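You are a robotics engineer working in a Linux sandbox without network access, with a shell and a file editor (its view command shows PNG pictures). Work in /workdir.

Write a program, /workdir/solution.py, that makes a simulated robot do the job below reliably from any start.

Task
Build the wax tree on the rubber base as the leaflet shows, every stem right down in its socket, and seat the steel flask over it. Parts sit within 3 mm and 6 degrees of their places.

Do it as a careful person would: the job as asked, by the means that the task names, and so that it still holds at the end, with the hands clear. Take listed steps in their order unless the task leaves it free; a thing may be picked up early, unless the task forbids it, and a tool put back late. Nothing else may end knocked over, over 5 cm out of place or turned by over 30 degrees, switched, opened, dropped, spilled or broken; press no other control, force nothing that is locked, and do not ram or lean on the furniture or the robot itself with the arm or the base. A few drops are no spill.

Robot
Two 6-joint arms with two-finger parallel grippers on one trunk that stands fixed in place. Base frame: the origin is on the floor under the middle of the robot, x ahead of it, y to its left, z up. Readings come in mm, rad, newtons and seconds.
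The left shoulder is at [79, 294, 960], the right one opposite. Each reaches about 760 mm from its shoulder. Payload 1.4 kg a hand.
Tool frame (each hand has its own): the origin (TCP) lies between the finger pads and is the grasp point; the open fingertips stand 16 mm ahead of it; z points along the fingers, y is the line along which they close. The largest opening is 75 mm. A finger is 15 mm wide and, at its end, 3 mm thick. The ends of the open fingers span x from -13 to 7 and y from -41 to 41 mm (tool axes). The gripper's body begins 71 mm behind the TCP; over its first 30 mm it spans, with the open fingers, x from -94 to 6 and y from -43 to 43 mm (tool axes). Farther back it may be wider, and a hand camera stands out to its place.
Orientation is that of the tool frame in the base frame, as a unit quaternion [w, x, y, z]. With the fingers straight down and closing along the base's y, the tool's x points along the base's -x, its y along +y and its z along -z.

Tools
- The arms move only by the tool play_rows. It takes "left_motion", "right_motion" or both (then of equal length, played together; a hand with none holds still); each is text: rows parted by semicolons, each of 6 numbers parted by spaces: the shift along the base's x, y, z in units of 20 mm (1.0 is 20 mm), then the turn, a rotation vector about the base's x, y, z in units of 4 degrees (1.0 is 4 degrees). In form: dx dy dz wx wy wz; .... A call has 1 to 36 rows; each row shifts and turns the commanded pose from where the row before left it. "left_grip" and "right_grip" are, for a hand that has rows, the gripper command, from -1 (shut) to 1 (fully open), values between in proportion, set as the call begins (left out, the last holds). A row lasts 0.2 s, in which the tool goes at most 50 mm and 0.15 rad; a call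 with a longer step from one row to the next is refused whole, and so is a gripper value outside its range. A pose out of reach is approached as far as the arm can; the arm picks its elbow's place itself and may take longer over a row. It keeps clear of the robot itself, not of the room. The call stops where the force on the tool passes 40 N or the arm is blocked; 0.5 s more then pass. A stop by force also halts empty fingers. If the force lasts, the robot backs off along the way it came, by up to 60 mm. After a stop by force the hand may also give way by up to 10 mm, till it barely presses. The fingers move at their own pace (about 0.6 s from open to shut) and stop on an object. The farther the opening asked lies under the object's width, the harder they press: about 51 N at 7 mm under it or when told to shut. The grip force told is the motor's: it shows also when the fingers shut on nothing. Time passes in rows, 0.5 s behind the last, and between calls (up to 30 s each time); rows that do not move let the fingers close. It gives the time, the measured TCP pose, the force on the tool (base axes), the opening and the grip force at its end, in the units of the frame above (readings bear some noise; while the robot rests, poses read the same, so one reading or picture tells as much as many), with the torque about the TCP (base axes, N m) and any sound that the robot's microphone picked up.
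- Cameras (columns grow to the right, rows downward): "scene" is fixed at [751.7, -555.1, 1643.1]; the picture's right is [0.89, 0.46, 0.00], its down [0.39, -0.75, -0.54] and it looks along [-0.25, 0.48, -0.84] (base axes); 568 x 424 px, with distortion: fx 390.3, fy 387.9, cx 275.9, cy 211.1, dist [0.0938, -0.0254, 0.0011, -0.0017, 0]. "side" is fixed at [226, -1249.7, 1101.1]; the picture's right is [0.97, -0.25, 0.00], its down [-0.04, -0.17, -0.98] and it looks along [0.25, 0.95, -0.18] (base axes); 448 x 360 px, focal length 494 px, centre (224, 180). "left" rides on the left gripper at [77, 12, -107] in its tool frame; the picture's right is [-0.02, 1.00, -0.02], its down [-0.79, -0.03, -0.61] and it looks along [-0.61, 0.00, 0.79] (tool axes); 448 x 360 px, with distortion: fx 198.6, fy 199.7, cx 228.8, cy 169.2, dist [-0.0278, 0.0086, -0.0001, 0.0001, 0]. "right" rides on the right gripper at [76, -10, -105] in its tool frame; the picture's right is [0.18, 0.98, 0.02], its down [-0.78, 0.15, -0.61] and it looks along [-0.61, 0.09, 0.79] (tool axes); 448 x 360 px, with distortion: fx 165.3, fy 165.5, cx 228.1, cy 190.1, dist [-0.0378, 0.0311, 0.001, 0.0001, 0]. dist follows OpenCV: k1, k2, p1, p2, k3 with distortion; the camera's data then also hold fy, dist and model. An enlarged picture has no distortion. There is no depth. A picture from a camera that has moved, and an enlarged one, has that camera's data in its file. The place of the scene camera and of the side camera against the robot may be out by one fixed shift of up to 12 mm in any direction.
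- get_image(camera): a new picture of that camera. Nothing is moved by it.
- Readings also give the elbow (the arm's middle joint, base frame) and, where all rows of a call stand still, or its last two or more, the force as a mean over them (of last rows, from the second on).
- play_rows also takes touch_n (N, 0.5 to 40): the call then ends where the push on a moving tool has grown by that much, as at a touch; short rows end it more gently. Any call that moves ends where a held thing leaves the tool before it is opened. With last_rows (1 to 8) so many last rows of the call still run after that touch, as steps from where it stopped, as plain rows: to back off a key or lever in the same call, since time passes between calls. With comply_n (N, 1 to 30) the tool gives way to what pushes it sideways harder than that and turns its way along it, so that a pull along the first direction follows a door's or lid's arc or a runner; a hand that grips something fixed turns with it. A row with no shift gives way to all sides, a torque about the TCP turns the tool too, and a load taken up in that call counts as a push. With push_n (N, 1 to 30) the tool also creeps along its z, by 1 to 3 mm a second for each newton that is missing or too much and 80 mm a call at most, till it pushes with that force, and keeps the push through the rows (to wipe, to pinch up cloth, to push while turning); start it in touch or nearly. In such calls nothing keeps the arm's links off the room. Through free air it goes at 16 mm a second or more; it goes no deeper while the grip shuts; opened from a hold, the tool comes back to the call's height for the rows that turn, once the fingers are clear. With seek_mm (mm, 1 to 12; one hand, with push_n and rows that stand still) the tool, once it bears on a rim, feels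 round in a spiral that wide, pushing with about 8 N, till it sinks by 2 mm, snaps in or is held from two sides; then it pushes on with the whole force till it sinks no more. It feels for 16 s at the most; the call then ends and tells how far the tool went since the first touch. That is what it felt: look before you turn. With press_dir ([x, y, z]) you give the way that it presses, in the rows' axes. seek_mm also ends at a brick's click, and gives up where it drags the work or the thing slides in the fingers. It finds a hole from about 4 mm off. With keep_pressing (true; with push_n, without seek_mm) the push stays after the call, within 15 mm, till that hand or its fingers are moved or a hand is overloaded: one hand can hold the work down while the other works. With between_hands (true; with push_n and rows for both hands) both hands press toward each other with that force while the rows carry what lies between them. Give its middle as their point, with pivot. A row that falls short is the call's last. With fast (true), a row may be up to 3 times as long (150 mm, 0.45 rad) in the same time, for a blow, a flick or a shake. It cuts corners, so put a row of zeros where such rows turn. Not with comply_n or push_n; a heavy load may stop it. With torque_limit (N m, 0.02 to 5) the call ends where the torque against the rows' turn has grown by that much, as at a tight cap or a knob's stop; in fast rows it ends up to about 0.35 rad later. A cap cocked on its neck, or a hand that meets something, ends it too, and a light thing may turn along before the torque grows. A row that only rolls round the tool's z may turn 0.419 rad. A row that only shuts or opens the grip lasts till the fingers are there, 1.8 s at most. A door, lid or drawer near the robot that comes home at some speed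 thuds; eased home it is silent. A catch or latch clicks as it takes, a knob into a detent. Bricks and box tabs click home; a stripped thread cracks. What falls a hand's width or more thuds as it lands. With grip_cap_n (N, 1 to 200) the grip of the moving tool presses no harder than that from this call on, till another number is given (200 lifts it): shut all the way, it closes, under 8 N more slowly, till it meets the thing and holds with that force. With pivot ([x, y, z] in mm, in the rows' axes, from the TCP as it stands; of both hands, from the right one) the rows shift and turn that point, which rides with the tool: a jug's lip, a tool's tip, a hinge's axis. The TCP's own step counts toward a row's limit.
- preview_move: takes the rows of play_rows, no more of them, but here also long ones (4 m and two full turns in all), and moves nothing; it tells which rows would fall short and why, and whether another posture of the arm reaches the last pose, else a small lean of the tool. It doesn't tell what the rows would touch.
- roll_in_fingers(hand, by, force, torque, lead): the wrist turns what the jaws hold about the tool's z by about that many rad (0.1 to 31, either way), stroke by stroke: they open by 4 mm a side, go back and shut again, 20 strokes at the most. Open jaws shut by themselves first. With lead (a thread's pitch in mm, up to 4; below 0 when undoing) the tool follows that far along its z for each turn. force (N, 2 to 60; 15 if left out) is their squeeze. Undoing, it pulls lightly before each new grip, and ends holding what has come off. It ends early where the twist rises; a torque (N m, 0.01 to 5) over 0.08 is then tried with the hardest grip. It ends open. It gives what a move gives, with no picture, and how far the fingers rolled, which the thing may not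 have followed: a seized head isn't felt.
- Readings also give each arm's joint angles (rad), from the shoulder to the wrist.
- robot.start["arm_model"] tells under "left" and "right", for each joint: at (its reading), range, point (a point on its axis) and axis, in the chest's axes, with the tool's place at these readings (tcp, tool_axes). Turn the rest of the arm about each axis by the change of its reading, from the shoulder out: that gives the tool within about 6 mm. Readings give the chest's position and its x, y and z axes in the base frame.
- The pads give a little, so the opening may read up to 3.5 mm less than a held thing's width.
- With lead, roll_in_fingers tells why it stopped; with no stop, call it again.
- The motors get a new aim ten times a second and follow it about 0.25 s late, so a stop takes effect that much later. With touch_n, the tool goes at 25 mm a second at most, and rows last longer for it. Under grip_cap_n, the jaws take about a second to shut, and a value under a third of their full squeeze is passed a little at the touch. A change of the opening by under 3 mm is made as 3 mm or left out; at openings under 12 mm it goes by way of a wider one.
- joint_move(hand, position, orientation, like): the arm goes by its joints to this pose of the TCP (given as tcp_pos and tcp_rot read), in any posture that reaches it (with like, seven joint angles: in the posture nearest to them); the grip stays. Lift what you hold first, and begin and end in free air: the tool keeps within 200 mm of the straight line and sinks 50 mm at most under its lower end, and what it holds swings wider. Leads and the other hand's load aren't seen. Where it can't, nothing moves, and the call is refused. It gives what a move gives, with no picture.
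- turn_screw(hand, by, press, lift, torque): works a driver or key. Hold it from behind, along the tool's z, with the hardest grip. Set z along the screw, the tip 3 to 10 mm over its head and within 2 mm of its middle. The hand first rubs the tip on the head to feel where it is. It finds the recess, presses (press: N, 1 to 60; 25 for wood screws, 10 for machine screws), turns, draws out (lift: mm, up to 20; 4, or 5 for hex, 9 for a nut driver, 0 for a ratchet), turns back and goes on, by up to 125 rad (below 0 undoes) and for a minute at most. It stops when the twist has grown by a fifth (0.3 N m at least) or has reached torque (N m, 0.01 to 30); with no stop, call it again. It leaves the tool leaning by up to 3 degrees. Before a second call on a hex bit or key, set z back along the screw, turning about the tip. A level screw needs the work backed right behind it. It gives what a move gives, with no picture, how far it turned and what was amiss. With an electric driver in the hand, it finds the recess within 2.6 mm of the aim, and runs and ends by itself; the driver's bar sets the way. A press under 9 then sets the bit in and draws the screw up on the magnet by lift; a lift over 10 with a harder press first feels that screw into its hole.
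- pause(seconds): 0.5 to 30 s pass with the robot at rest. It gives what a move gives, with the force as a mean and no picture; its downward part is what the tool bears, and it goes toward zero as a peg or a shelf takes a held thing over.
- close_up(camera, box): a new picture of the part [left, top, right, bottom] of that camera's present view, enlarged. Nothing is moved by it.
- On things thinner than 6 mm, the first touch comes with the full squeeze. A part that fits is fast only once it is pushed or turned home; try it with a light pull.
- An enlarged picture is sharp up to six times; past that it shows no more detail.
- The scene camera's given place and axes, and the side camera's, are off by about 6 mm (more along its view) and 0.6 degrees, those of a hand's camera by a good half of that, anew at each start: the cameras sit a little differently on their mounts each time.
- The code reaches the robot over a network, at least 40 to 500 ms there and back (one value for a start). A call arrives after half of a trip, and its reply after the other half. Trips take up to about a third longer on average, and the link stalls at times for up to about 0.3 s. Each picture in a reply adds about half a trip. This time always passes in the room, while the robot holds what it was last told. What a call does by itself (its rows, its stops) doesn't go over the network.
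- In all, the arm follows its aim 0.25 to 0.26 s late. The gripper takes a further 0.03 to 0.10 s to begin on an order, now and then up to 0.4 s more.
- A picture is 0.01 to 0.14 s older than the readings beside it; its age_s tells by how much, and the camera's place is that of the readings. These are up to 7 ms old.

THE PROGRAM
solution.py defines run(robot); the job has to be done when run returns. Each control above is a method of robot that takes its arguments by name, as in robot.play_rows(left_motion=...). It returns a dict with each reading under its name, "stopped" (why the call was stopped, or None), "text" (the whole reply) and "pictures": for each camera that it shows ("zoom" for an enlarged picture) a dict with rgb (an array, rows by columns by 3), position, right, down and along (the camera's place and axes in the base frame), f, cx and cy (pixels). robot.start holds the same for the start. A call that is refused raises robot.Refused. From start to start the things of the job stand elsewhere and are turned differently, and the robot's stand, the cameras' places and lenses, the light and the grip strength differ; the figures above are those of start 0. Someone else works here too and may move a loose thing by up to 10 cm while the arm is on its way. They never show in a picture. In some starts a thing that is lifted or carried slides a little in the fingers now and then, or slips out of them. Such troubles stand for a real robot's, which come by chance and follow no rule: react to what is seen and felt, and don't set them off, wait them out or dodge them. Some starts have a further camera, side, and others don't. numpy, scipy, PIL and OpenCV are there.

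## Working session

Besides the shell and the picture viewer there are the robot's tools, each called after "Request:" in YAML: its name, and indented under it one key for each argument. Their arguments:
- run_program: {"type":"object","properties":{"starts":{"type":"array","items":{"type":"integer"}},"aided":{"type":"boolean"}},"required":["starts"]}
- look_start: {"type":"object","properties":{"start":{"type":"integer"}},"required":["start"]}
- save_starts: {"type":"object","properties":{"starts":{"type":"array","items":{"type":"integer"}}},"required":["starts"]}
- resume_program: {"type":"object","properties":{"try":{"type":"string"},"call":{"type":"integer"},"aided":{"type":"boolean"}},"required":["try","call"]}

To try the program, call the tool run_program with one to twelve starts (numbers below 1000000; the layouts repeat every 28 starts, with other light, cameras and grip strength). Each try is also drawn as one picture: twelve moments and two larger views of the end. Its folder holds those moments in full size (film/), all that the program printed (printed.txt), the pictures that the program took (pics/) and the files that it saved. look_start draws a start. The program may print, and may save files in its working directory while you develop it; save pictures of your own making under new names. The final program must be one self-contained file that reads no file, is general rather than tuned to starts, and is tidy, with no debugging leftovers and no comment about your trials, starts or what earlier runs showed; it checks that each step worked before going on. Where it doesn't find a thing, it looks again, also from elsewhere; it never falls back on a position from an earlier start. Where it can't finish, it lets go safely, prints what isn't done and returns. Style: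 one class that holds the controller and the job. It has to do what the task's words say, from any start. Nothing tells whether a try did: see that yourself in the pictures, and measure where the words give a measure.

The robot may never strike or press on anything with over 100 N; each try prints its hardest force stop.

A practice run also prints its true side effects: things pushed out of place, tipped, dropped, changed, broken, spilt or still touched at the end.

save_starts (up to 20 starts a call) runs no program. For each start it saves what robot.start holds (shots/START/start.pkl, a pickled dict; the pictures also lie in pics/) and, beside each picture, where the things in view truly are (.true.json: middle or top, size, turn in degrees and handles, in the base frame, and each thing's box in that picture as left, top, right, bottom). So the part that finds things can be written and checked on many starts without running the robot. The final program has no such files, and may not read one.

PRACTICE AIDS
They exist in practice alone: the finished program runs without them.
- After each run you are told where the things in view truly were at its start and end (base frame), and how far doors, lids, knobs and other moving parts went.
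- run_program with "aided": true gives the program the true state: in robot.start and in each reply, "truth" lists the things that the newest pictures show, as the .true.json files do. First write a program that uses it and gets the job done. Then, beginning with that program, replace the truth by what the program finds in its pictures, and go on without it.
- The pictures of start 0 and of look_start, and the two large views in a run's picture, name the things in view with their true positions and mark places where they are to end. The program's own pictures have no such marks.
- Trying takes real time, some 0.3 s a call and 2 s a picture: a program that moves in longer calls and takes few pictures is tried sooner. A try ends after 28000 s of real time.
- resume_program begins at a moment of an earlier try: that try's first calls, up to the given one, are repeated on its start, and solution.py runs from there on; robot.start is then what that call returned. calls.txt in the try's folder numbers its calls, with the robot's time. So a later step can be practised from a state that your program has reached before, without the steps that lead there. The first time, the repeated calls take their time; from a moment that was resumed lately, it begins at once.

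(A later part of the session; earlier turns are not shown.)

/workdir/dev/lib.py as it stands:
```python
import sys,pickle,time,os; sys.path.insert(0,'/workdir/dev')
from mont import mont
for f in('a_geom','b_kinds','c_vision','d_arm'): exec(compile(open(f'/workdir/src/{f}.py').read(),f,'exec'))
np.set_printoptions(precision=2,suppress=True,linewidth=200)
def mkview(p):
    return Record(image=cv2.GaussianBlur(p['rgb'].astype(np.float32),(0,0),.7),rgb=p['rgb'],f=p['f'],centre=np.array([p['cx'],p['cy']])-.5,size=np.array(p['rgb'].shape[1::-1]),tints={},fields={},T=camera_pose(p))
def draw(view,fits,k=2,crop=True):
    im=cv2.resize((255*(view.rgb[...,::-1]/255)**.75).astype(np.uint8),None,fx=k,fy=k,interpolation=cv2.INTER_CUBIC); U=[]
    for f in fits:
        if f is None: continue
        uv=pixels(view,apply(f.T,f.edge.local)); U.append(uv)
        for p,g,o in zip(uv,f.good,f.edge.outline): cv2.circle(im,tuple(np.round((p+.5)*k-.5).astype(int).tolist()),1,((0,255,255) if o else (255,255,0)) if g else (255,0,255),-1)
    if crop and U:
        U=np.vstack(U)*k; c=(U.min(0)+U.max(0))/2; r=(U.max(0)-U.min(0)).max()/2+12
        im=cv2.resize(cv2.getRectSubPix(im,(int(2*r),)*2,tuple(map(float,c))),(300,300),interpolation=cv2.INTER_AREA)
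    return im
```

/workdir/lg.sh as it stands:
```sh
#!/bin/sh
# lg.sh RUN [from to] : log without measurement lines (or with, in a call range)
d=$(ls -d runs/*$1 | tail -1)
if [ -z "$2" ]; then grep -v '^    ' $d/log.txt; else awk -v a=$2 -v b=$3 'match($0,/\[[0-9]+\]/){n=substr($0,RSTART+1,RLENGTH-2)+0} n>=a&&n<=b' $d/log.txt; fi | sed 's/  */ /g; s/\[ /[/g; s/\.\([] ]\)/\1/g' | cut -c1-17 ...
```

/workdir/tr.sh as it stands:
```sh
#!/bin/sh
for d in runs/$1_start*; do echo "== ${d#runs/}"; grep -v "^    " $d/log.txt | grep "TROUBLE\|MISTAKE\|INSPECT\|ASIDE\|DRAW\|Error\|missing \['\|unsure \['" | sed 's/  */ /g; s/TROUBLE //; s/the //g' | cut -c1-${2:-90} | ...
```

Request:
run_program:
  starts: [12,47,116,117,118,119,120,121,122,123,125]

```text
start 12: the program ran to its end; ended at 1595 s after 1014 calls; force stops 3, the hardest at 40 N; side effects: none; picture: runs/060_start12/film.png
truly, at the start (base frame, mm): rubber sprue base middle [507.0, -103.0, 759.0], turned 35.0 degrees; square wax sprue middle [647.0, -180.0, 816.0], turned 160.0 degrees; wax sprue hub middle [556.0, -283.0, 765.0], turned 125.0 degrees; signet ring pattern middle [774.0, -168.0, 751.0], turned -70.0 degrees; signet ring pattern middle [630.0, -85.0, 751.0], turned 79.0 degrees; signet ring pattern middle [477.0, 0.0, 767.0], turned -79.0 degrees; signet ring pattern middle [800.0, 141.0, 751.0], turned 153.0 degrees; wax sprue hub middle [513.0, -405.0, 765.0], turned -87.0 degrees; wide band pattern middle [603.0, 162.0, 772.0], turned -155.0 degrees; wide band pattern middle [581.0, 124.0, 772.0], turned 28.0 degrees; wide band pattern middle [648.0, 137.0, 772.0], turned -87.0 degrees; wide band pattern middle [605.0, 60.0, 772.0], turned -35.0 degrees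; wax sprue hub middle [417.0, -236.0, 765.0], turned -29.0 degrees; solitaire pattern middle [560.0, 86.0, 773.0], turned -96.0 degrees; solitaire pattern middle [627.0, 99.0, 773.0], turned -153.0 degrees; solitaire pattern middle [538.0, 47.0, 773.0], turned 105.0 degrees
truly, at the end (base frame, mm): rubber sprue base middle [460.0, -92.0, 759.0], turned 67.0 degrees; square wax sprue middle [460.0, -92.0, 814.0], turned 158.0 degrees; wax sprue hub middle [556.0, -283.0, 765.0], turned 125.0 degrees; signet ring pattern middle [481.0, -100.0, 791.0], turned 158.0 degrees; signet ring pattern middle [468.0, -71.0, 791.0], turned -112.0 degrees; signet ring pattern middle [439.0, -84.0, 791.0], turned 158.0 degrees; signet ring pattern middle [798.0, 130.0, 751.0], turned 150.0 degrees; wax sprue hub middle [513.0, -405.0, 765.0], turned -87.0 degrees; wide band pattern middle [599.0, 161.0, 772.0], turned -154.0 degrees; wide band pattern middle [577.0, 122.0, 772.0], turned 29.0 degrees; wide band pattern middle [644.0, 136.0, 772.0], turned -87.0 degrees; wide band pattern middle [602.0, 59.0, 772.0], turned -35.0 degrees; wax sprue hub middle [460.0, -92.0, 787.0], turned -22.0 degrees; solitaire pattern middle [556.0, 84.0, 773.0], turned -96.0 degrees; solitaire pattern middle [623.0, 97.0, 773.0], turned -152.0 degrees; solitaire pattern middle [535.0, 45.0, 773.0], turned 106.0 degrees
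Not done (the left arm was stopped: stopped in row 9 (left hand): the force on the tool passed its limit at 40 N (the readings are from after the stop); the commanded pose is now the measured one). Not in place: flask, hub, hub, wide band, solitaire, wide band, solitaire, wide band, solitaire, signet ring, wide band, solitaire.
KeyError: 'gave up'
seated 5 calls 1014 time 1610 wait 1258 peak 292 MB

start 47: the program ran to its end; ended at 2541 s after 1267 calls; force stops 0; side effects: none; picture: runs/060_start47/film.png
truly, at the start (base frame, mm): rubber sprue base middle [511.0, 6.0, 761.0], turned 19.0 degrees; square wax sprue middle [710.0, -184.0, 818.0], turned -158.0 degrees; wax sprue hub middle [477.0, -124.0, 767.0], turned -7.0 degrees; signet ring pattern middle [750.0, 68.0, 753.0], turned 58.0 degrees; signet ring pattern middle [669.0, 76.0, 753.0], turned 146.0 degrees; signet ring pattern middle [695.0, 231.0, 753.0], turned 125.0 degrees; signet ring pattern middle [365.0, -133.0, 753.0], turned -100.0 degrees; wax sprue hub middle [467.0, -325.0, 767.0], turned 57.0 degrees; wide band pattern middle [549.0, 262.0, 774.0], turned -67.0 degrees; wide band pattern middle [568.0, 161.0, 774.0], turned 69.0 degrees; wide band pattern middle [520.0, 179.0, 774.0], turned 34.0 degrees; wide band pattern middle [583.0, 203.0, 774.0], turned -157.0 degrees; wax sprue hub middle [630.0, -235.0, 767.0], turned 92.0 degrees; solitaire pattern middle [598.0, 244.0, 775.0], turned 25.0 degrees; solitaire pattern middle [553.0, 120.0, 775.0], turned 142.0 degrees; solitaire pattern middle [504.0, 138.0, 775.0], turned 18.0 degrees
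truly, at the end (base frame, mm): rubber sprue base middle [407.0, 41.0, 761.0], turned -31.0 degrees; square wax sprue middle [407.0, 41.0, 816.0], turned -121.0 degrees; wax sprue hub middle [407.0, 41.0, 789.0], turned -31.0 degrees; signet ring pattern middle [388.0, 53.0, 793.0], turned -31.0 degrees; signet ring pattern middle [427.0, 29.0, 793.0], turned -31.0 degrees; signet ring pattern middle [395.0, 21.0, 793.0], turned 59.0 degrees; signet ring pattern middle [419.0, 60.0, 793.0], turned -121.0 degrees; wax sprue hub middle [407.0, 41.0, 822.0], turned 149.0 degrees; wide band pattern middle [395.0, 22.0, 826.0], turned -121.0 degrees; wide band pattern middle [425.0, 30.0, 826.0], turned 149.0 degrees; wide band pattern middle [388.0, 52.0, 826.0], turned -31.0 degrees; wide band pattern middle [418.0, 59.0, 826.0], turned -121.0 degrees; wax sprue hub middle [653.0, -323.0, 767.0], turned 94.0 degrees; solitaire pattern middle [606.0, 246.0, 775.0], turned 29.0 degrees; solitaire pattern middle [570.0, 118.0, 775.0], turned 145.0 degrees; solitaire pattern middle [520.0, 133.0, 775.0], turned 22.0 degrees
Not done (no hand could take the hub). Not in place: flask, hub, solitaire, solitaire, solitaire, solitaire.
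KeyError: 'gave up'
seated 11 calls 1267 time 2549 wait 2110 peak 281 MB

start 116: the program ran to its end; ended at 2415 s after 1106 calls; force stops 0; side effects: none; picture: runs/060_start116/film.png
truly, at the start (base frame, mm): rubber sprue base middle [440.0, -81.0, 748.0], turned -176.0 degrees; square wax sprue middle [482.0, -170.0, 806.0], turned -159.0 degrees; wax sprue hub middle [259.0, -48.0, 754.0], turned 62.0 degrees; signet ring pattern middle [237.0, 115.0, 741.0], turned 141.0 degrees; signet ring pattern middle [337.0, -107.0, 741.0], turned -14.0 degrees; signet ring pattern middle [552.0, 211.0, 741.0], turned -136.0 degrees; signet ring pattern middle [347.0, -43.0, 741.0], turned -94.0 degrees; wax sprue hub middle [395.0, -212.0, 754.0], turned 150.0 degrees; wide band pattern middle [445.0, 87.0, 762.0], turned -11.0 degrees; wide band pattern middle [418.0, 186.0, 762.0], turned -170.0 degrees; wide band pattern middle [457.0, 130.0, 762.0], turned -107.0 degrees; wide band pattern middle [480.0, 214.0, 762.0], turned 33.0 degrees; wax sprue hub middle [532.0, 75.0, 754.0], turned 179.0 degrees; solitaire pattern middle [395.0, 101.0, 763.0], turned 158.0 degrees; solitaire pattern middle [407.0, 143.0, 763.0], turned 136.0 degrees; solitaire pattern middle [469.0, 172.0, 763.0], turned -101.0 degrees
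truly, at the end (base frame, mm): rubber sprue base middle [423.0, -12.0, 748.0], turned -152.0 degrees; square wax sprue middle [423.0, -12.0, 804.0], turned -152.0 degrees; wax sprue hub middle [423.0, -12.0, 810.0], turned 118.0 degrees; signet ring pattern middle [412.0, 8.0, 781.0], turned 118.0 degrees; signet ring pattern middle [403.0, -23.0, 781.0], turned 28.0 degrees; signet ring pattern middle [434.0, -32.0, 781.0], turned 118.0 degrees; signet ring pattern middle [443.0, -1.0, 781.0], turned 28.0 degrees; wax sprue hub middle [423.0, -12.0, 776.0], turned 118.0 degrees; wide band pattern middle [433.0, -31.0, 814.0], turned -62.0 degrees; wide band pattern middle [404.0, -22.0, 814.0], turned 28.0 degrees; wide band pattern middle [413.0, 7.0, 814.0], turned -62.0 degrees; wide band pattern middle [442.0, -2.0, 814.0], turned 28.0 degrees; wax sprue hub middle [423.0, -11.0, 844.0], turned 118.0 degrees; solitaire pattern middle [433.0, -31.0, 848.0], turned 118.0 degrees; solitaire pattern middle [413.0, 8.0, 848.0], turned 118.0 degrees; solitaire pattern middle [442.0, -1.0, 848.0], turned 28.0 degrees
The tree is built and the flask is seated.
seated 17 calls 1106 time 2875 wait 2442 peak 280 MB

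start 117: the program ran to its end; ended at 1089 s after 875 calls; force stops 0; side effects: none; picture: runs/060_start117/film.png
truly, at the start (base frame, mm): rubber sprue base middle [347.0, -104.0, 747.0], turned -161.0 degrees; square wax sprue middle [535.0, 3.0, 805.0], turned 57.0 degrees; wax sprue hub middle [503.0, 145.0, 753.0], turned 132.0 degrees; signet ring pattern middle [339.0, -22.0, 740.0], turned 109.0 degrees; signet ring pattern middle [477.0, 354.0, 740.0], turned 94.0 degrees; signet ring pattern middle [425.0, 321.0, 740.0], turned 153.0 degrees; signet ring pattern middle [258.0, 360.0, 740.0], turned 169.0 degrees; wax sprue hub middle [298.0, -248.0, 753.0], turned -2.0 degrees; wide band pattern middle [286.0, 248.0, 761.0], turned -99.0 degrees; wide band pattern middle [297.0, 206.0, 761.0], turned -98.0 degrees; wide band pattern middle [347.0, 219.0, 761.0], turned 133.0 degrees; wide band pattern middle [358.0, 176.0, 761.0], turned 20.0 degrees; wax sprue hub middle [420.0, 58.0, 753.0], turned 105.0 degrees; solitaire pattern middle [308.0, 163.0, 761.0], turned 94.0 degrees; solitaire pattern middle [336.0, 261.0, 761.0], turned -36.0 degrees; solitaire pattern middle [318.0, 120.0, 761.0], turned -104.0 degrees
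truly, at the end (base frame, mm): rubber sprue base middle [346.0, -101.0, 747.0], turned -160.0 degrees; square wax sprue middle [346.0, -101.0, 803.0], turned 20.0 degrees; wax sprue hub middle [503.0, 145.0, 753.0], turned 132.0 degrees; signet ring pattern middle [325.0, -109.0, 780.0], turned 21.0 degrees; signet ring pattern middle [338.0, -80.0, 780.0], turned 111.0 degrees; signet ring pattern middle [712.0, 612.0, 740.0], turned 171.0 degrees; signet ring pattern middle [354.0, -122.0, 780.0], turned -69.0 degrees; wax sprue hub middle [298.0, -248.0, 753.0], turned -2.0 degrees; wide band pattern middle [286.0, 248.0, 761.0], turned -99.0 degrees; wide band pattern middle [297.0, 206.0, 761.0], turned -98.0 degrees; wide band pattern middle [347.0, 219.0, 761.0], turned 133.0 degrees; wide band pattern middle [358.0, 176.0, 761.0], turned 20.0 degrees; wax sprue hub middle [346.0, -101.0, 775.0], turned -159.0 degrees; solitaire pattern middle [308.0, 163.0, 761.0], turned 94.0 degrees; solitaire pattern middle [336.0, 261.0, 761.0], turned -36.0 degrees; solitaire pattern middle [318.0, 120.0, 761.0], turned -104.0 degrees
Not done (no hand could take the signet ring). Not in place: flask, hub, hub, wide band, solitaire, signet ring, wide band, solitaire, wide band, solitaire, wide band, solitaire.
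KeyError: 'gave up'
seated 5 calls 875 time 1199 wait 900 peak 297 MB

start 118: the program ran to its end; ended at 2069 s after 1117 calls; force stops 0; side effects: none; picture: runs/060_start118/film.png
truly, at the start (base frame, mm): rubber sprue base middle [499.0, 34.0, 748.0], turned -162.0 degrees; square wax sprue middle [460.0, -134.0, 806.0], turned -56.0 degrees; wax sprue hub middle [333.0, 69.0, 754.0], turned -119.0 degrees; signet ring pattern middle [616.0, 139.0, 741.0], turned 74.0 degrees; signet ring pattern middle [647.0, 217.0, 741.0], turned -80.0 degrees; signet ring pattern middle [661.0, 304.0, 741.0], turned 101.0 degrees; signet ring pattern middle [536.0, -65.0, 741.0], turned -92.0 degrees; wax sprue hub middle [443.0, -336.0, 754.0], turned 93.0 degrees; wide band pattern middle [483.0, 268.0, 762.0], turned -89.0 degrees; wide band pattern middle [432.0, 261.0, 762.0], turned -60.0 degrees; wide band pattern middle [489.0, 224.0, 762.0], turned 58.0 degrees; wide band pattern middle [443.0, 174.0, 762.0], turned 91.0 degrees; wax sprue hub middle [388.0, -35.0, 754.0], turned -127.0 degrees; solitaire pattern middle [477.0, 311.0, 762.0], turned 37.0 degrees; solitaire pattern middle [426.0, 304.0, 762.0], turned 81.0 degrees; solitaire pattern middle [437.0, 217.0, 762.0], turned -170.0 degrees
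truly, at the end (base frame, mm): rubber sprue base middle [434.0, 55.0, 748.0], turned 149.0 degrees; square wax sprue middle [434.0, 55.0, 804.0], turned 59.0 degrees; wax sprue hub middle [435.0, 55.0, 776.0], turned -121.0 degrees; signet ring pattern middle [423.0, 36.0, 781.0], turned 59.0 degrees; signet ring pattern middle [415.0, 67.0, 781.0], turned -31.0 degrees; signet ring pattern middle [454.0, 44.0, 781.0], turned 149.0 degrees; signet ring pattern middle [446.0, 75.0, 781.0], turned 59.0 degrees; wax sprue hub middle [435.0, 56.0, 844.0], turned 149.0 degrees; wide band pattern middle [424.0, 37.0, 814.0], turned -121.0 degrees; wide band pattern middle [446.0, 74.0, 814.0], turned 59.0 degrees; wide band pattern middle [416.0, 66.0, 814.0], turned 149.0 degrees; wide band pattern middle [453.0, 44.0, 814.0], turned 149.0 degrees; wax sprue hub middle [435.0, 55.0, 810.0], turned -31.0 degrees; solitaire pattern middle [423.0, 37.0, 848.0], turned -121.0 degrees; solitaire pattern middle [416.0, 67.0, 848.0], turned -31.0 degrees; solitaire pattern middle [446.0, 74.0, 848.0], turned -121.0 degrees
The tree is built and the flask is seated.
seated 17 calls 1117 time 2487 wait 2045 peak 279 MB

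start 119: the program ran to its end; ended at 2865 s after 1710 calls; force stops 0; side effects: none; picture: runs/060_start119/film.png
truly, at the start (base frame, mm): rubber sprue base middle [690.0, 5.0, 758.0], turned -71.0 degrees; square wax sprue middle [524.0, -101.0, 816.0], turned -179.0 degrees; wax sprue hub middle [410.0, 182.0, 764.0], turned -142.0 degrees; signet ring pattern middle [537.0, 245.0, 751.0], turned 153.0 degrees; signet ring pattern middle [552.0, 106.0, 751.0], turned -132.0 degrees; signet ring pattern middle [717.0, 228.0, 751.0], turned 2.0 degrees; signet ring pattern middle [380.0, 11.0, 751.0], turned 150.0 degrees; wax sprue hub middle [493.0, -4.0, 764.0], turned -19.0 degrees; wide band pattern middle [641.0, 362.0, 772.0], turned 55.0 degrees; wide band pattern middle [682.0, 226.0, 772.0], turned 180.0 degrees; wide band pattern middle [689.0, 314.0, 772.0], turned -93.0 degrees; wide band pattern middle [630.0, 230.0, 772.0], turned 101.0 degrees; wax sprue hub middle [531.0, -163.0, 764.0], turned 92.0 degrees; solitaire pattern middle [693.0, 357.0, 773.0], turned 36.0 degrees; solitaire pattern middle [634.0, 274.0, 773.0], turned 69.0 degrees; solitaire pattern middle [685.0, 270.0, 773.0], turned 38.0 degrees
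truly, at the end (base frame, mm): rubber sprue base middle [403.0, 92.0, 758.0], turned -116.0 degrees; square wax sprue middle [403.0, 92.0, 814.0], turned -116.0 degrees; wax sprue hub middle [410.0, 182.0, 764.0], turned -142.0 degrees; signet ring pattern middle [382.0, 101.0, 791.0], turned 154.0 degrees; signet ring pattern middle [393.0, 71.0, 791.0], turned 64.0 degrees; signet ring pattern middle [423.0, 82.0, 791.0], turned 154.0 degrees; signet ring pattern middle [413.0, 112.0, 791.0], turned -116.0 degrees; wax sprue hub middle [403.0, 91.0, 786.0], turned -26.0 degrees; wide band pattern middle [413.0, 111.0, 824.0], turned 64.0 degrees; wide band pattern middle [394.0, 72.0, 824.0], turned 64.0 degrees; wide band pattern middle [381.0, -58.0, 751.0], turned -140.0 degrees; wide band pattern middle [423.0, 82.0, 824.0], turned -26.0 degrees; wax sprue hub middle [403.0, 92.0, 820.0], turned 154.0 degrees; solitaire pattern middle [731.0, 354.0, 773.0], turned 34.0 degrees; solitaire pattern middle [665.0, 277.0, 773.0], turned 65.0 degrees; solitaire pattern middle [717.0, 267.0, 773.0], turned 36.0 degrees
Not done (no headway). Not in place: flask, hub, solitaire, solitaire, wide band, solitaire, solitaire.
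seated 10 calls 1710 time 3113 wait 2590 peak 291 MB

start 120: the program ran to its end; ended at 2363 s after 1192 calls; force stops 0; side effects: none; picture: runs/060_start120/film.png
truly, at the start (base frame, mm): rubber sprue base middle [401.0, -113.0, 755.0], turned -24.0 degrees; square wax sprue middle [441.0, -312.0, 813.0], turned 134.0 degrees; wax sprue hub middle [496.0, -392.0, 761.0], turned -97.0 degrees; signet ring pattern middle [348.0, 31.0, 748.0], turned 113.0 degrees; signet ring pattern middle [471.0, 276.0, 748.0], turned -98.0 degrees; signet ring pattern middle [314.0, 192.0, 748.0], turned 40.0 degrees; signet ring pattern middle [613.0, 217.0, 748.0], turned -82.0 degrees; wax sprue hub middle [286.0, -228.0, 761.0], turned -90.0 degrees; wide band pattern middle [514.0, 164.0, 769.0], turned -140.0 degrees; wide band pattern middle [552.0, 28.0, 769.0], turned 26.0 degrees; wide band pattern middle [505.0, 77.0, 769.0], turned 130.0 degrees; wide band pattern middle [561.0, 115.0, 769.0], turned 10.0 degrees; wax sprue hub middle [545.0, -89.0, 761.0], turned 45.0 degrees; solitaire pattern middle [566.0, 159.0, 770.0], turned -66.0 degrees; solitaire pattern middle [501.0, 33.0, 770.0], turned 74.0 degrees; solitaire pattern middle [557.0, 71.0, 770.0], turned 96.0 degrees
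truly, at the end (base frame, mm): rubber sprue base middle [390.0, -42.0, 755.0], turned -47.0 degrees; square wax sprue middle [390.0, -42.0, 811.0], turned -136.0 degrees; wax sprue hub middle [390.0, -42.0, 851.0], turned -45.0 degrees; signet ring pattern middle [406.0, -59.0, 788.0], turned -47.0 degrees; signet ring pattern middle [374.0, -25.0, 788.0], turned 133.0 degrees; signet ring pattern middle [406.0, -26.0, 788.0], turned -137.0 degrees; signet ring pattern middle [373.0, -57.0, 788.0], turned -137.0 degrees; wax sprue hub middle [390.0, -42.0, 783.0], turned -47.0 degrees; wide band pattern middle [375.0, -26.0, 821.0], turned 133.0 degrees; wide band pattern middle [406.0, -27.0, 821.0], turned 43.0 degrees; wide band pattern middle [374.0, -57.0, 821.0], turned 43.0 degrees; wide band pattern middle [405.0, -58.0, 821.0], turned -47.0 degrees; wax sprue hub middle [390.0, -42.0, 817.0], turned 43.0 degrees; solitaire pattern middle [406.0, -27.0, 855.0], turned 45.0 degrees; solitaire pattern middle [406.0, -58.0, 855.0], turned -45.0 degrees; solitaire pattern middle [375.0, -58.0, 855.0], turned 45.0 degrees
The tree is built and the flask is seated.
seated 17 calls 1192 time 2884 wait 2418 peak 276 MB

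start 121: the program ran to its end; ended at 2138 s after 1075 calls; force stops 0; side effects: none; picture: runs/060_start121/film.png
truly, at the start (base frame, mm): rubber sprue base middle [409.0, 69.0, 752.0], turned -163.0 degrees; square wax sprue middle [593.0, -131.0, 809.0], turned 135.0 degrees; wax sprue hub middle [310.0, 172.0, 758.0], turned 128.0 degrees; signet ring pattern middle [613.0, 28.0, 744.0], turned -115.0 degrees; signet ring pattern middle [324.0, -104.0, 744.0], turned 20.0 degrees; signet ring pattern middle [403.0, 380.0, 744.0], turned 60.0 degrees; signet ring pattern middle [609.0, 102.0, 744.0], turned -91.0 degrees; wax sprue hub middle [528.0, -37.0, 758.0], turned 103.0 degrees; wide band pattern middle [479.0, 218.0, 765.0], turned -10.0 degrees; wide band pattern middle [485.0, 262.0, 765.0], turned -130.0 degrees; wide band pattern middle [428.0, 225.0, 765.0], turned -84.0 degrees; wide band pattern middle [422.0, 181.0, 765.0], turned -11.0 degrees; wax sprue hub middle [359.0, -176.0, 758.0], turned 102.0 degrees; solitaire pattern middle [433.0, 268.0, 766.0], turned 109.0 degrees; solitaire pattern middle [490.0, 306.0, 766.0], turned 53.0 degrees; solitaire pattern middle [438.0, 312.0, 766.0], turned -34.0 degrees
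truly, at the end (base frame, mm): rubber sprue base middle [346.0, 19.0, 752.0], turned -135.0 degrees; square wax sprue middle [346.0, 19.0, 807.0], turned -45.0 degrees; wax sprue hub middle [346.0, 19.0, 814.0], turned 45.0 degrees; signet ring pattern middle [363.0, 35.0, 785.0], turned 45.0 degrees; signet ring pattern middle [330.0, 3.0, 785.0], turned 45.0 degrees; signet ring pattern middle [363.0, 3.0, 785.0], turned -45.0 degrees; signet ring pattern middle [330.0, 36.0, 785.0], turned 135.0 degrees; wax sprue hub middle [346.0, 19.0, 780.0], turned 135.0 degrees; wide band pattern middle [331.0, 35.0, 817.0], turned -45.0 degrees; wide band pattern middle [362.0, 35.0, 817.0], turned 45.0 degrees; wide band pattern middle [331.0, 4.0, 817.0], turned -135.0 degrees; wide band pattern middle [362.0, 4.0, 817.0], turned -45.0 degrees; wax sprue hub middle [347.0, 19.0, 848.0], turned 44.0 degrees; solitaire pattern middle [331.0, 4.0, 852.0], turned 44.0 degrees; solitaire pattern middle [362.0, 3.0, 852.0], turned -46.0 degrees; solitaire pattern middle [331.0, 35.0, 852.0], turned -46.0 degrees
The tree is built and the flask is seated.
seated 17 calls 1075 time 2689 wait 2139 peak 282 MB

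start 122: the program ran to its end; ended at 2116 s after 1207 calls; force stops 0; side effects: none; picture: runs/060_start122/film.png
truly, at the start (base frame, mm): rubber sprue base middle [414.0, 42.0, 747.0], turned 84.0 degrees; square wax sprue middle [563.0, -114.0, 805.0], turned -132.0 degrees; wax sprue hub middle [689.0, 25.0, 753.0], turned -104.0 degrees; signet ring pattern middle [634.0, -31.0, 740.0], turned -143.0 degrees; signet ring pattern middle [410.0, 212.0, 740.0], turned -81.0 degrees; signet ring pattern middle [386.0, -84.0, 740.0], turned -171.0 degrees; signet ring pattern middle [562.0, 11.0, 740.0], turned -163.0 degrees; wax sprue hub middle [386.0, -321.0, 753.0], turned -96.0 degrees; wide band pattern middle [544.0, 298.0, 761.0], turned -47.0 degrees; wide band pattern middle [534.0, 256.0, 761.0], turned -140.0 degrees; wide band pattern middle [584.0, 243.0, 761.0], turned 57.0 degrees; wide band pattern middle [513.0, 170.0, 761.0], turned 83.0 degrees; wax sprue hub middle [356.0, -196.0, 753.0], turned -130.0 degrees; solitaire pattern middle [523.0, 213.0, 762.0], turned -101.0 degrees; solitaire pattern middle [595.0, 286.0, 762.0], turned 141.0 degrees; solitaire pattern middle [574.0, 200.0, 762.0], turned 9.0 degrees
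truly, at the end (base frame, mm): rubber sprue base middle [399.0, 71.0, 747.0], turned 64.0 degrees; square wax sprue middle [399.0, 71.0, 803.0], turned -26.0 degrees; wax sprue hub middle [399.0, 71.0, 843.0], turned -117.0 degrees; signet ring pattern middle [419.0, 61.0, 780.0], turned 154.0 degrees; signet ring pattern middle [408.0, 92.0, 780.0], turned -116.0 degrees; signet ring pattern middle [378.0, 81.0, 780.0], turned 154.0 degrees; signet ring pattern middle [389.0, 51.0, 780.0], turned 64.0 degrees; wax sprue hub middle [399.0, 71.0, 809.0], turned -26.0 degrees; wide band pattern middle [389.0, 52.0, 813.0], turned -116.0 degrees; wide band pattern middle [408.0, 91.0, 813.0], turned -116.0 degrees; wide band pattern middle [418.0, 62.0, 813.0], turned -26.0 degrees; wide band pattern middle [380.0, 81.0, 813.0], turned -26.0 degrees; wax sprue hub middle [399.0, 71.0, 775.0], turned -116.0 degrees; solitaire pattern middle [379.0, 81.0, 847.0], turned -27.0 degrees; solitaire pattern middle [389.0, 52.0, 847.0], turned 63.0 degrees; solitaire pattern middle [409.0, 91.0, 847.0], turned 63.0 degrees
The tree is built and the flask is seated.
seated 17 calls 1207 time 2621 wait 2161 peak 278 MB

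start 123: the program ran to its end; ended at 1681 s after 1046 calls; force stops 0; side effects: none; picture: runs/060_start123/film.png
truly, at the start (base frame, mm): rubber sprue base middle [410.0, 46.0, 755.0], turned -138.0 degrees; square wax sprue middle [416.0, -173.0, 812.0], turned -15.0 degrees; wax sprue hub middle [510.0, -113.0, 761.0], turned -82.0 degrees; signet ring pattern middle [535.0, -14.0, 747.0], turned 128.0 degrees; signet ring pattern middle [380.0, 368.0, 747.0], turned 125.0 degrees; signet ring pattern middle [239.0, 251.0, 747.0], turned 110.0 degrees; signet ring pattern middle [602.0, -89.0, 747.0], turned 33.0 degrees; wax sprue hub middle [442.0, -112.0, 761.0], turned 105.0 degrees; wide band pattern middle [418.0, 304.0, 769.0], turned 171.0 degrees; wide band pattern middle [446.0, 221.0, 769.0], turned -86.0 degrees; wide band pattern middle [397.0, 204.0, 769.0], turned -57.0 degrees; wide band pattern middle [411.0, 163.0, 769.0], turned 178.0 degrees; wax sprue hub middle [285.0, -211.0, 761.0], turned 30.0 degrees; solitaire pattern middle [369.0, 288.0, 769.0], turned 142.0 degrees; solitaire pattern middle [432.0, 263.0, 769.0], turned -132.0 degrees; solitaire pattern middle [383.0, 246.0, 769.0], turned 5.0 degrees
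truly, at the end (base frame, mm): rubber sprue base middle [377.0, -6.0, 755.0], turned -136.0 degrees; square wax sprue middle [377.0, -6.0, 810.0], turned -45.0 degrees; wax sprue hub middle [377.0, -6.0, 817.0], turned -46.0 degrees; signet ring pattern middle [361.0, -22.0, 788.0], turned 44.0 degrees; signet ring pattern middle [362.0, 10.0, 788.0], turned 134.0 degrees; signet ring pattern middle [394.0, 10.0, 788.0], turned 44.0 degrees; signet ring pattern middle [393.0, -22.0, 788.0], turned -46.0 degrees; wax sprue hub middle [377.0, -6.0, 851.0], turned 135.0 degrees; wide band pattern middle [362.0, -21.0, 820.0], turned 44.0 degrees; wide band pattern middle [362.0, 10.0, 820.0], turned 134.0 degrees; wide band pattern middle [393.0, 9.0, 820.0], turned 44.0 degrees; wide band pattern middle [392.0, -22.0, 820.0], turned 134.0 degrees; wax sprue hub middle [377.0, -6.0, 783.0], turned 44.0 degrees; solitaire pattern middle [393.0, 10.0, 855.0], turned -135.0 degrees; solitaire pattern middle [393.0, -21.0, 855.0], turned 135.0 degrees; solitaire pattern middle [362.0, -21.0, 855.0], turned -135.0 degrees
The tree is built and the flask is seated.
seated 17 calls 1046 time 2100 wait 1717 peak 293 MB

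start 125: the program ran to its end; ended at 1651 s after 1021 calls; force stops 0; side effects: none; picture: runs/060_start125/film.png
truly, at the start (base frame, mm): rubber sprue base middle [335.0, -91.0, 744.0], turned -17.0 degrees; square wax sprue middle [504.0, -250.0, 802.0], turned 169.0 degrees; wax sprue hub middle [319.0, -245.0, 750.0], turned -127.0 degrees; signet ring pattern middle [324.0, 232.0, 737.0], turned -134.0 degrees; signet ring pattern middle [337.0, 38.0, 737.0], turned -139.0 degrees; signet ring pattern middle [492.0, -97.0, 737.0], turned -31.0 degrees; signet ring pattern middle [329.0, 105.0, 737.0], turned -48.0 degrees; wax sprue hub middle [476.0, -176.0, 750.0], turned 88.0 degrees; wide band pattern middle [542.0, 92.0, 758.0], turned 59.0 degrees; wide band pattern middle [485.0, 131.0, 758.0], turned 176.0 degrees; wide band pattern middle [490.0, 87.0, 758.0], turned -87.0 degrees; wide band pattern middle [546.0, 49.0, 758.0], turned 140.0 degrees; wax sprue hub middle [243.0, -239.0, 750.0], turned -107.0 degrees; solitaire pattern middle [495.0, 43.0, 759.0], turned 145.0 degrees; solitaire pattern middle [537.0, 136.0, 759.0], turned 16.0 degrees; solitaire pattern middle [481.0, 174.0, 759.0], turned 135.0 degrees
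truly, at the end (base frame, mm): rubber sprue base middle [345.0, -55.0, 744.0], turned -47.0 degrees; square wax sprue middle [345.0, -55.0, 800.0], turned -137.0 degrees; wax sprue hub middle [345.0, -55.0, 840.0], turned -47.0 degrees; signet ring pattern middle [360.0, -72.0, 777.0], turned -47.0 degrees; signet ring pattern middle [329.0, -38.0, 777.0], turned 133.0 degrees; signet ring pattern middle [329.0, -70.0, 777.0], turned 43.0 degrees; signet ring pattern middle [361.0, -39.0, 777.0], turned -137.0 degrees; wax sprue hub middle [345.0, -55.0, 772.0], turned 133.0 degrees; wide band pattern middle [360.0, -71.0, 810.0], turned -47.0 degrees; wide band pattern middle [361.0, -40.0, 810.0], turned -137.0 degrees; wide band pattern middle [330.0, -39.0, 810.0], turned -47.0 degrees; wide band pattern middle [329.0, -70.0, 810.0], turned 43.0 degrees; wax sprue hub middle [345.0, -55.0, 806.0], turned -47.0 degrees; solitaire pattern middle [360.0, -71.0, 844.0], turned 133.0 degrees; solitaire pattern middle [361.0, -40.0, 844.0], turned 43.0 degrees; solitaire pattern middle [330.0, -39.0, 844.0], turned 133.0 degrees
The tree is built and the flask is seated.
seated 17 calls 1021 time 2142 wait 1710 peak 279 MB
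```

```bash
cd /workdir
./tr.sh 060 60 | cut -c1-1500
```

```text
== 060_start116

== 060_start117
[290] signet ring is not where it was;ASIDE signet ring 2.2907332965943334;[389] left hand did not get hold of signet ring;INSPECT signet ring;[503] no hand could take signet ring;[576] a signet ring was missing;INSPECT signet ring;[587] no hand could take signet ring;[622] a signet ring was missing;INSPECT signet ring;[630] no hand could take signet ring;[793] a signet ring was missing;[810] a signet ring was missing;INSPECT signet ring;[816] no hand could take signet ring;INSPECT signet ring;[820] no hand could take signet ring;INSPECT signet ring;[829] no hand could take signet ring;INSPECT signet ring;[834] no hand could take signet ring;INSPECT signet ring;[838] no hand could take signet ring;INSPECT signet ring;[847] no hand could take signet ring;INSPECT signet ring;[853] no hand could take signet ring;INSPECT signet ring;[857] no hand could take signet ring;INSPECT signet ring;[866] no hand could take signet ring;INSPECT signet ring;[871] no hand could take signet ring;KeyError: 'gave up';
== 060_start118
[107] base is not where it was;INSPECT signet ring;[486] no hand could take signet ring;[504] left hand did not get hold of signet ring;
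== 060_start119
MISTAKE wide band [681. 309. 771.] False;MISTAKE wide band [674. 222. 771.] False;MISTAKE solitaire [678. 266. 773.] False;MISTAKE signet ring [708. 226. 751.] False;missing [] unsure ['signet ring', 'wide band'];[176] base is not where it was;INSPECT signet ring;[570] no hand could take signet ring;INSPECT signet ring;[579] no hand could take signet ring;INSPECT signet ring;[588] no hand could take signet ring;INSPECT signet ring;[608] no hand could take signet ring;[662] a signet ring was missing;INSPECT signet ring;[671] no hand could take signet ring;INSPECT signet ring;[684] no hand could take signet ring;INSPECT signet ring;[692] no hand could take signet ring;INSPECT signet ring;[700] no hand could take signet ring;INSPECT signet ring;[713] no hand could take signet ring;INSPECT signet ring;[722] no hand could take signet ring;INSPECT signet ring;[732] no hand could take signet ring;DRAW signet ring [708. 229. 749.] left 0.0 [ -0.7 -0.6 -0.3 ;INSPECT wide band;[1010] no hand could take wide band;DRAW wide band [621. 232. 770.] left 0.0 [ -0.6 -0. -0.8 -4.;[1088] wide band sits badly;INSPECT wide band;[1130] no hand could take wide band;DRAW wide band [680. 316. 770.] left 0.0 [-0.4 -0.4 -0.8 -9.;[1155] wide band did not follow fingers;INSPECT wide band;[1166] no hand could take wide band;DRAW wide band [681. 316. 770.] left 0.0 [-0. 0.6 -0.8 -7.5 ;DRAW wide band [681. 317. 770.] left 0.0 [ -0.8 0. -0.6 0.7 ;DRAW wide band [681. 315. 770.] left 0.0 [-0. 0.6 -0.8 6.7 1;D
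== 060_start12
INSPECT signet ring;[377] no hand could take signet ring;DRAW signet ring [ 766. -154. 751.] right 0.0 [ -0.1 -0.5 -0;DRAW signet ring [ 761. -157. 751.] right 0.0 [-0.5 0.5 -0.7;DRAW signet ring [ 742. -172. 750.] right 0.0 [ 0.3 -0.5 -0.;[480] signet ring is not where it was;[535] signet ring is not where it was;[641] right arm was stopped: stopped in row 1 (right hand): ;INSPECT signet ring;[770] no hand could take signet ring;DRAW signet ring [787. 157. 750.] left 0.0 [-0.8 -0.2 0.6 3.;[784] signet ring is not where it was;INSPECT signet ring;[793] no hand could take signet ring;DRAW signet ring [802. 161. 749.] left 0.0 [-0.8 -0.2 0.6 2.;[826] signet ring is not where it was;INSPECT signet ring;[836] no hand could take signet ring;DRAW signet ring [807. 153. 749.] left 0.0 [-0.8 -0.2 0.6 2.;[860] signet ring did not follow fingers;INSPECT signet ring;[871] no hand could take signet ring;DRAW signet ring [790. 141. 749.] left 0.0 [-0.9 -0.2 0.4 3.;[878] signet ring lies otherwise than it seemed;DRAW signet ring [792. 141. 749.] left 0.0 [ 1. 0.2 0.1 2.5 ;[899] signet ring did not follow fingers;INSPECT signet ring;[913] no hand could take signet ring;DRAW signet ring [786. 144. 748.] left 0.0 [-0.9 -0.2 0.4 3.;[920] signet ring lies otherwise than it seemed;DRAW signet ring [791. 142. 747.] left 0.0 [-1. -0.1 0.3 2.5;[945] signet ring did not follow fingers;INSPECT signet ring;[954] no hand could take signet ring;DRAW signet ring [798. 141. 748.] left 0.0 [-1. -0.1 0.3 2.
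== 060_start120
missing [] unsure ['flask'];ASIDE wide band 1.2718731744403255;[780] a wide band was missing;[1025] solitaire is not where it was;INSPECT flask;[1133] no hand could take flask;
== 060_start121

== 060_start122
[252] right arm was stopped: stopped in row 4 (right hand): ;[487] signet ring is not where it was;
== 060_start123
INSPECT signet ring;[425] no hand could take signet ring;DRAW signet ring [240. 251. 747.] right 0.0 [-0.2 -1. -0. 5.;
== 060_start125
[391] signet ring is not where it was;
== 060_start47
MISTAKE sprue [ 713. -186. 820.] False;[219] hub is not where it was;INSPECT signet ring;[342] no hand could take signet ring;DRAW signet ring [756. 65. 751.] left 0.0 [ -0. 0.6 0.8 3.7 ;DRAW signet ring [744. 76. 751.] left 0.0 [ 0.3 -0.6 0.8 3.7;DRAW signet ring [728. 69. 751.] left 0.0 [ -0.1 0.6 0.8 9.8;[404] signet ring did not follow fingers;INSPECT signet ring;[412] no hand could take signet ring;DRAW signet ring [719. 72. 751.] left 0.0 [ 0.2 0.7 0.7 9.8 ;DRAW signet ring [727. 89. 751.] left 0.0 [ -0.4 0.4 0.8 9.6;DRAW signet ring [708. 84. 751.] left 0.0 [-0.5 0.5 0.7 15.8;[492] signet ring is not where it was;INSPECT signet ring;[576] no hand could take signet ring;DRAW signet ring [675. 73. 751.] left 0.0 [-0.8 0.4 0.5 14.5;INSPECT signet ring;[688] no hand could take signet ring;DRAW signet ring [702. 229. 751.] left 0.0 [ 0.2 0.9 0.4 4.6;INSPECT wide band;[966] no hand could take wide band;DRAW wide band [574. 159. 772.] left 0.0 [-0. -0.3 -1. -7.5 ;DRAW wide band [576. 159. 771.] left 0.0 [ -0. 0.6 -0.8 -10.;DRAW wide band [581. 160. 771.] right 0.0 [-0.5 0.5 -0.6 -0.;[1032] wide band did not follow fingers;INSPECT wide band;[1041] no hand could take wide band;DRAW wide band [580. 160. 771.] left 0.0 [-0.4 -0.4 -0.8 -9.;INSPECT hub;[1125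] no hand could take hub;INSPECT hub;[1139] no hand could take hub;[1147] a hub was missing;INSPECT hub;[1157] no hand could take hub;INSPECT hub;[1162] no hand could take hub;INSPECT hub;[1168] no hand could take hub;INSPECT hu
```

```bash
cd /workdir; cat dev/fake.py; ./lg.sh 060_start47 1115 1165 | cut -c1-120 | head -50; ls runs/060_start47/film | tail -5; ls runs/060_start47/pics | tail -8
```

```text
# offline builder with ideal perception, from surveyed states
exec(open('/workdir/dev/lib.py').read())
import glob,traceback
def log(*a):
    if VERB: print(*a,flush=True)
VERB=0
exec(compile(''.join(open(f).read() for f in sorted(glob.glob('/workdir/src/[e-y]_*.py'))),'cls','exec'))
def thaw(d,cls=WaxTreeBuilder):
    S,W=pickle.load(open(d+'/state.pkl','rb')); st=pickle.load(open(d+'/tape.pkl','rb'))[0]
    b=cls(Record(start=st,n=0,Refused=KeyError)); b.doubt=S['doubt']
    for f,s in zip(b.frames,S['frames']):
        for k,v in s.items(): setattr(f,k,(None if v is None else b.frames[v]) if k=='parent' else f.kind.rests[1 if f.kind is SPRUE else v] if k=='rest' else v if v.ndim else v.item())
    for a in b.arms: b.refresh(a)
    b.surveyed=True
    for t in b.things: t.sure, t.witness = t.found, np.zeros(3)
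    for name,rgb,f,c,T,_ in W:
        cam=Record(parent=b.bench,T=T,slot=slice(0,6),motion=np.eye(6))
        b.chart(Record(image=cv2.GaussianBlur(cv2.resize(rgb,None,fx=2,fy=2).astype(np.float32),(0,0),.7),f=f,centre=c,size=2*np.array(rgb.shape[1::-1]),camera=cam))
    return b
def mapim(b):
    im=cv2.applyColorMap((255*np.sqrt(b.clutter/360)).astype(np.uint8),cv2.COLORMAP_JET); im[b.bare>0]=140; im[b.bare>1]=210; im=cv2.resize(im,None,fx=2,fy=2,interpolation=0)
    for t in b.known():
        i,j=cells(b.surface(t)); im[2*i,2*j]={'red':(0,0,255),'green':(0,120,0)}.get(t.kind.colour,(0,0,0))
    return im[::-1,::-1][20:,40:-40].copy()
class Fake(WaxTreeBuilder):
    reply={'left_gripper_force':0,'right_gripper_force':0}
    def play(s,arm,aims,**k):
        s.robot.n+=1; s.rows=getattr(s,'rows',0)+len(aims); arm.errors*=0; arm.trim=np.zeros(6); arm.read=np.array(arm.goal); s.refresh(arm)
        if leeway(arm,arm.goal)<-.03: log('LIMIT',arm.name,arm.goal)
        g=k.get(arm.name+'_grip')
        if g is not None: arm.width=(g+1)*37.5 if g>-1 else s.closing
    def look(s,cam,things): s.robot.n+=1; return np.ones(len(things),bool)
    def watch(s,arm,things): return s.look(0,things)
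    def grasp(s,arm,thing,grip): s.closing=grip.width; super().grasp(arm,thing,grip)
    def check_turn(s,t): pass
    def scan(s,c): pass
    def get_bearings(s,c,n): pass
    def draw(s,t,arm,hook,pull):
        s.search=lambda k:0; super().draw(t,arm,hook,pull); del s.search; t.found=t.sure=True; t.T=t.T@turn(.8*Z) if t.rest.holder else shift(pull)@t.T
    def is_stuck(s,a): return False
    def read_hole(s,c): return True
    def find_in_hand(s,a): return True
    def checkpoint(s):
        if s.failures>6: raise KeyError('gave up')
    def note_arrival(s,*a): pass
    def note_fit(s,*a): pass
    def slide(s,arm,T,pace=4): super().slide(arm,T,pace)
_d=open('/workdir/dev/debug.py').read(); exec(_d[_d.index('import io, zlib'):_d.index('LOG = open')])
def restore(run,n=None,cls=None):
    d=sorted(glob.glob(f'/workdir/runs/*{run}'))[-1]; N=sorted(int(f[:-4]) for f in os.listdir(d+'/ck')); n=min(k for k in N if k) if n is None else max(k for k in N if k<=n)
    b=(cls or Fake)(Record(start=pickle.load(open(d+'/tape.pkl','rb'))[0],n=n,Refused=KeyError)); load_state(b,open(f'{d}/ck/{n}.pkl','rb').read()); return b
 [1116] left base q0.91 n503 s0/0 m1 [-2.5 4.1 -1.9 0.3 0 6.5]
 [1116] left sprue q0.78 n57 s0/0 m3 [0.2 -0.2 -0.3 0.2 0.7 -1.6]
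 [1116] left hub q0.40 n52 s0/0 m3 NO [0.4 2 0.3 -0.3 0.3 -3.6]
 [1116] left wide b - NO 
 [1116] left wide b q0.96 n67 s0/0 m10* [1.1 7.2 4.4 -12.3 4.5 -12.9]
 [1116] left wide b q0.98 n86 s0/0 m7 [0.3 -5.5 -1.7 4.6 -0 -5.7]
 [1116] left wide b q0.98 n85 s0/0 m6 [0.3 -2.2 -0.9 1.8 0.3 -2.2]
 [1116] left hub q0.70 n32 s0/0 m1*** [0.7 -1 -0.1 0.8 0.1 0.8]
 [1116] left signet q0.88 n66 s0/0 m2* [-0 3.6 1.4 -6.6 1.6 -4 ]
 [1116] left signet - NO 
 [1116] left signet q0.84 n100 s0/0 m2 [-0.2 1 0.1 -2.9 0.2 -1.5]
 [1116] left signet q0.92 n69 s0/0 m0 [-0 0.5 0.1 -0.3 -0 -0.5]
 [1118] left hub q0.77 n189 s0/0 m2 [1.7 -0.6 4.3 -0.3 -0.4 2.5]
 [1118] left wide b q0.94 n77 s0/0 m1 [-2.5 1.4 0.5 -0.8 -0 -0.5]
 [1118] left wide b q1.00 n91 s0/0 m4 [1.1 1.3 3.8 1.4 -0.3 0.4]
 [1118] left wide b q0.94 n76 s0/0 m3 [-1.5 1.5 3.3 0.3 0 0 ]
 [1118] left wide b q0.87 n95 s0/0 m1 [-1.9 -1 0.9 0.1 0 -0.1]
 [1120] right hub q0.92 n260 s0/0 m1 [-0.3 -3.4 0.9 0.4 0 0.1]
 [1120] right wide b q0.91 n130 s1/1 m3 [0.1 -3.6 6.6 0 -0.1 0.1]
 [1120] right wide b q0.94 n85 s0/0 m2 [1.7 -1.6 -0.2 0.2 -0.5 0.2]
 [1120] right wide b q0.98 n105 s0/0 m1 [0.6 0.7 -0.1 -0 -0 0.6]
 [1120] right wide b q0.82 n125 s1/1 m1 [-0.2 1.4 1.8 0 -0 -0.1]
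 tree wide band 2.0 0.0 [-0.1 0.1 0.1 0 5.3 -0.9]
 tree wide band 2.0 0.0 [-0.2 -0 0.3 -0.2 -3.9 -0.4]
 tree wide band 2.0 0.0 [-0.5 -0.1 0.3 0.4 5.9 0.5]
 tree wide band 2.0 0.0 [-0.2 -0 0.1 0.1 5.5 1 ]
 ck [1120]
costs [1000] [1000]
INSPECT hub
 [1123] right hub q0.93 n559 s0/0 m4 [-4.2 2.2 3.1 0.2 -0.2 -0.8]
 [1124] right hub q0.90 n555 s0/0 m1 [-1.5 0.8 4.5 -0.1 -0.1 -0.1]
 bearings right 1 1
TROUBLE [1125] no hand could take the hub
 ck [1125]
costs [1000] [1000]
INSPECT hub
 [1128] right hub q0.32 n7 s0/0 m0 NO [0.6 1 0.3 0.1 -0.1 -1.3]
 [1129] right flask q0.50 n410 s0/0 m1 NO [-0.6 -0.5 0.5 -0.4 0.2 1 ]
 bearings right False 1
 [1132] identify right hub [824 -171 764] 0.21 False
TROUBLE [1139] no hand could take the hub
 ck [1139]
SEARCH hub
 [1140] left base q0.97 n540 s0/0 m0 [-0.2 1.3 -0.8 0.2 0.2 -0 ]
 [1141] left flask q0.87 n439 s0/0 m4 [-8.4 -0.8 -0.3 0.1 0.2 -0.6]
 [1142] left solita q0.82 n135 s0/0 m18 [2.5 -1 4.3 0.2 -0.3 -0.3]
 [1143] left solita q0.83 n113 s0/0 m1* [1.5 3.2 -1 0.9 -0.2 1.8]
 bearings left 4 4
 [1147] left finger q0.85 n203 s0/0 m0 [0.2 -0.3 -1.3 -0 -0 0 ]
 [1147] identify left hub [657 -326 765] 0.85 True
07_1148s.png
08_1419s.png
09_1757s.png
10_2404s.png
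11_2541s.png
993_zoom.json
993_zoom.png
994_zoom.json
994_zoom.png
996_zoom.json
996_zoom.png
997_zoom.json
997_zoom.png
```

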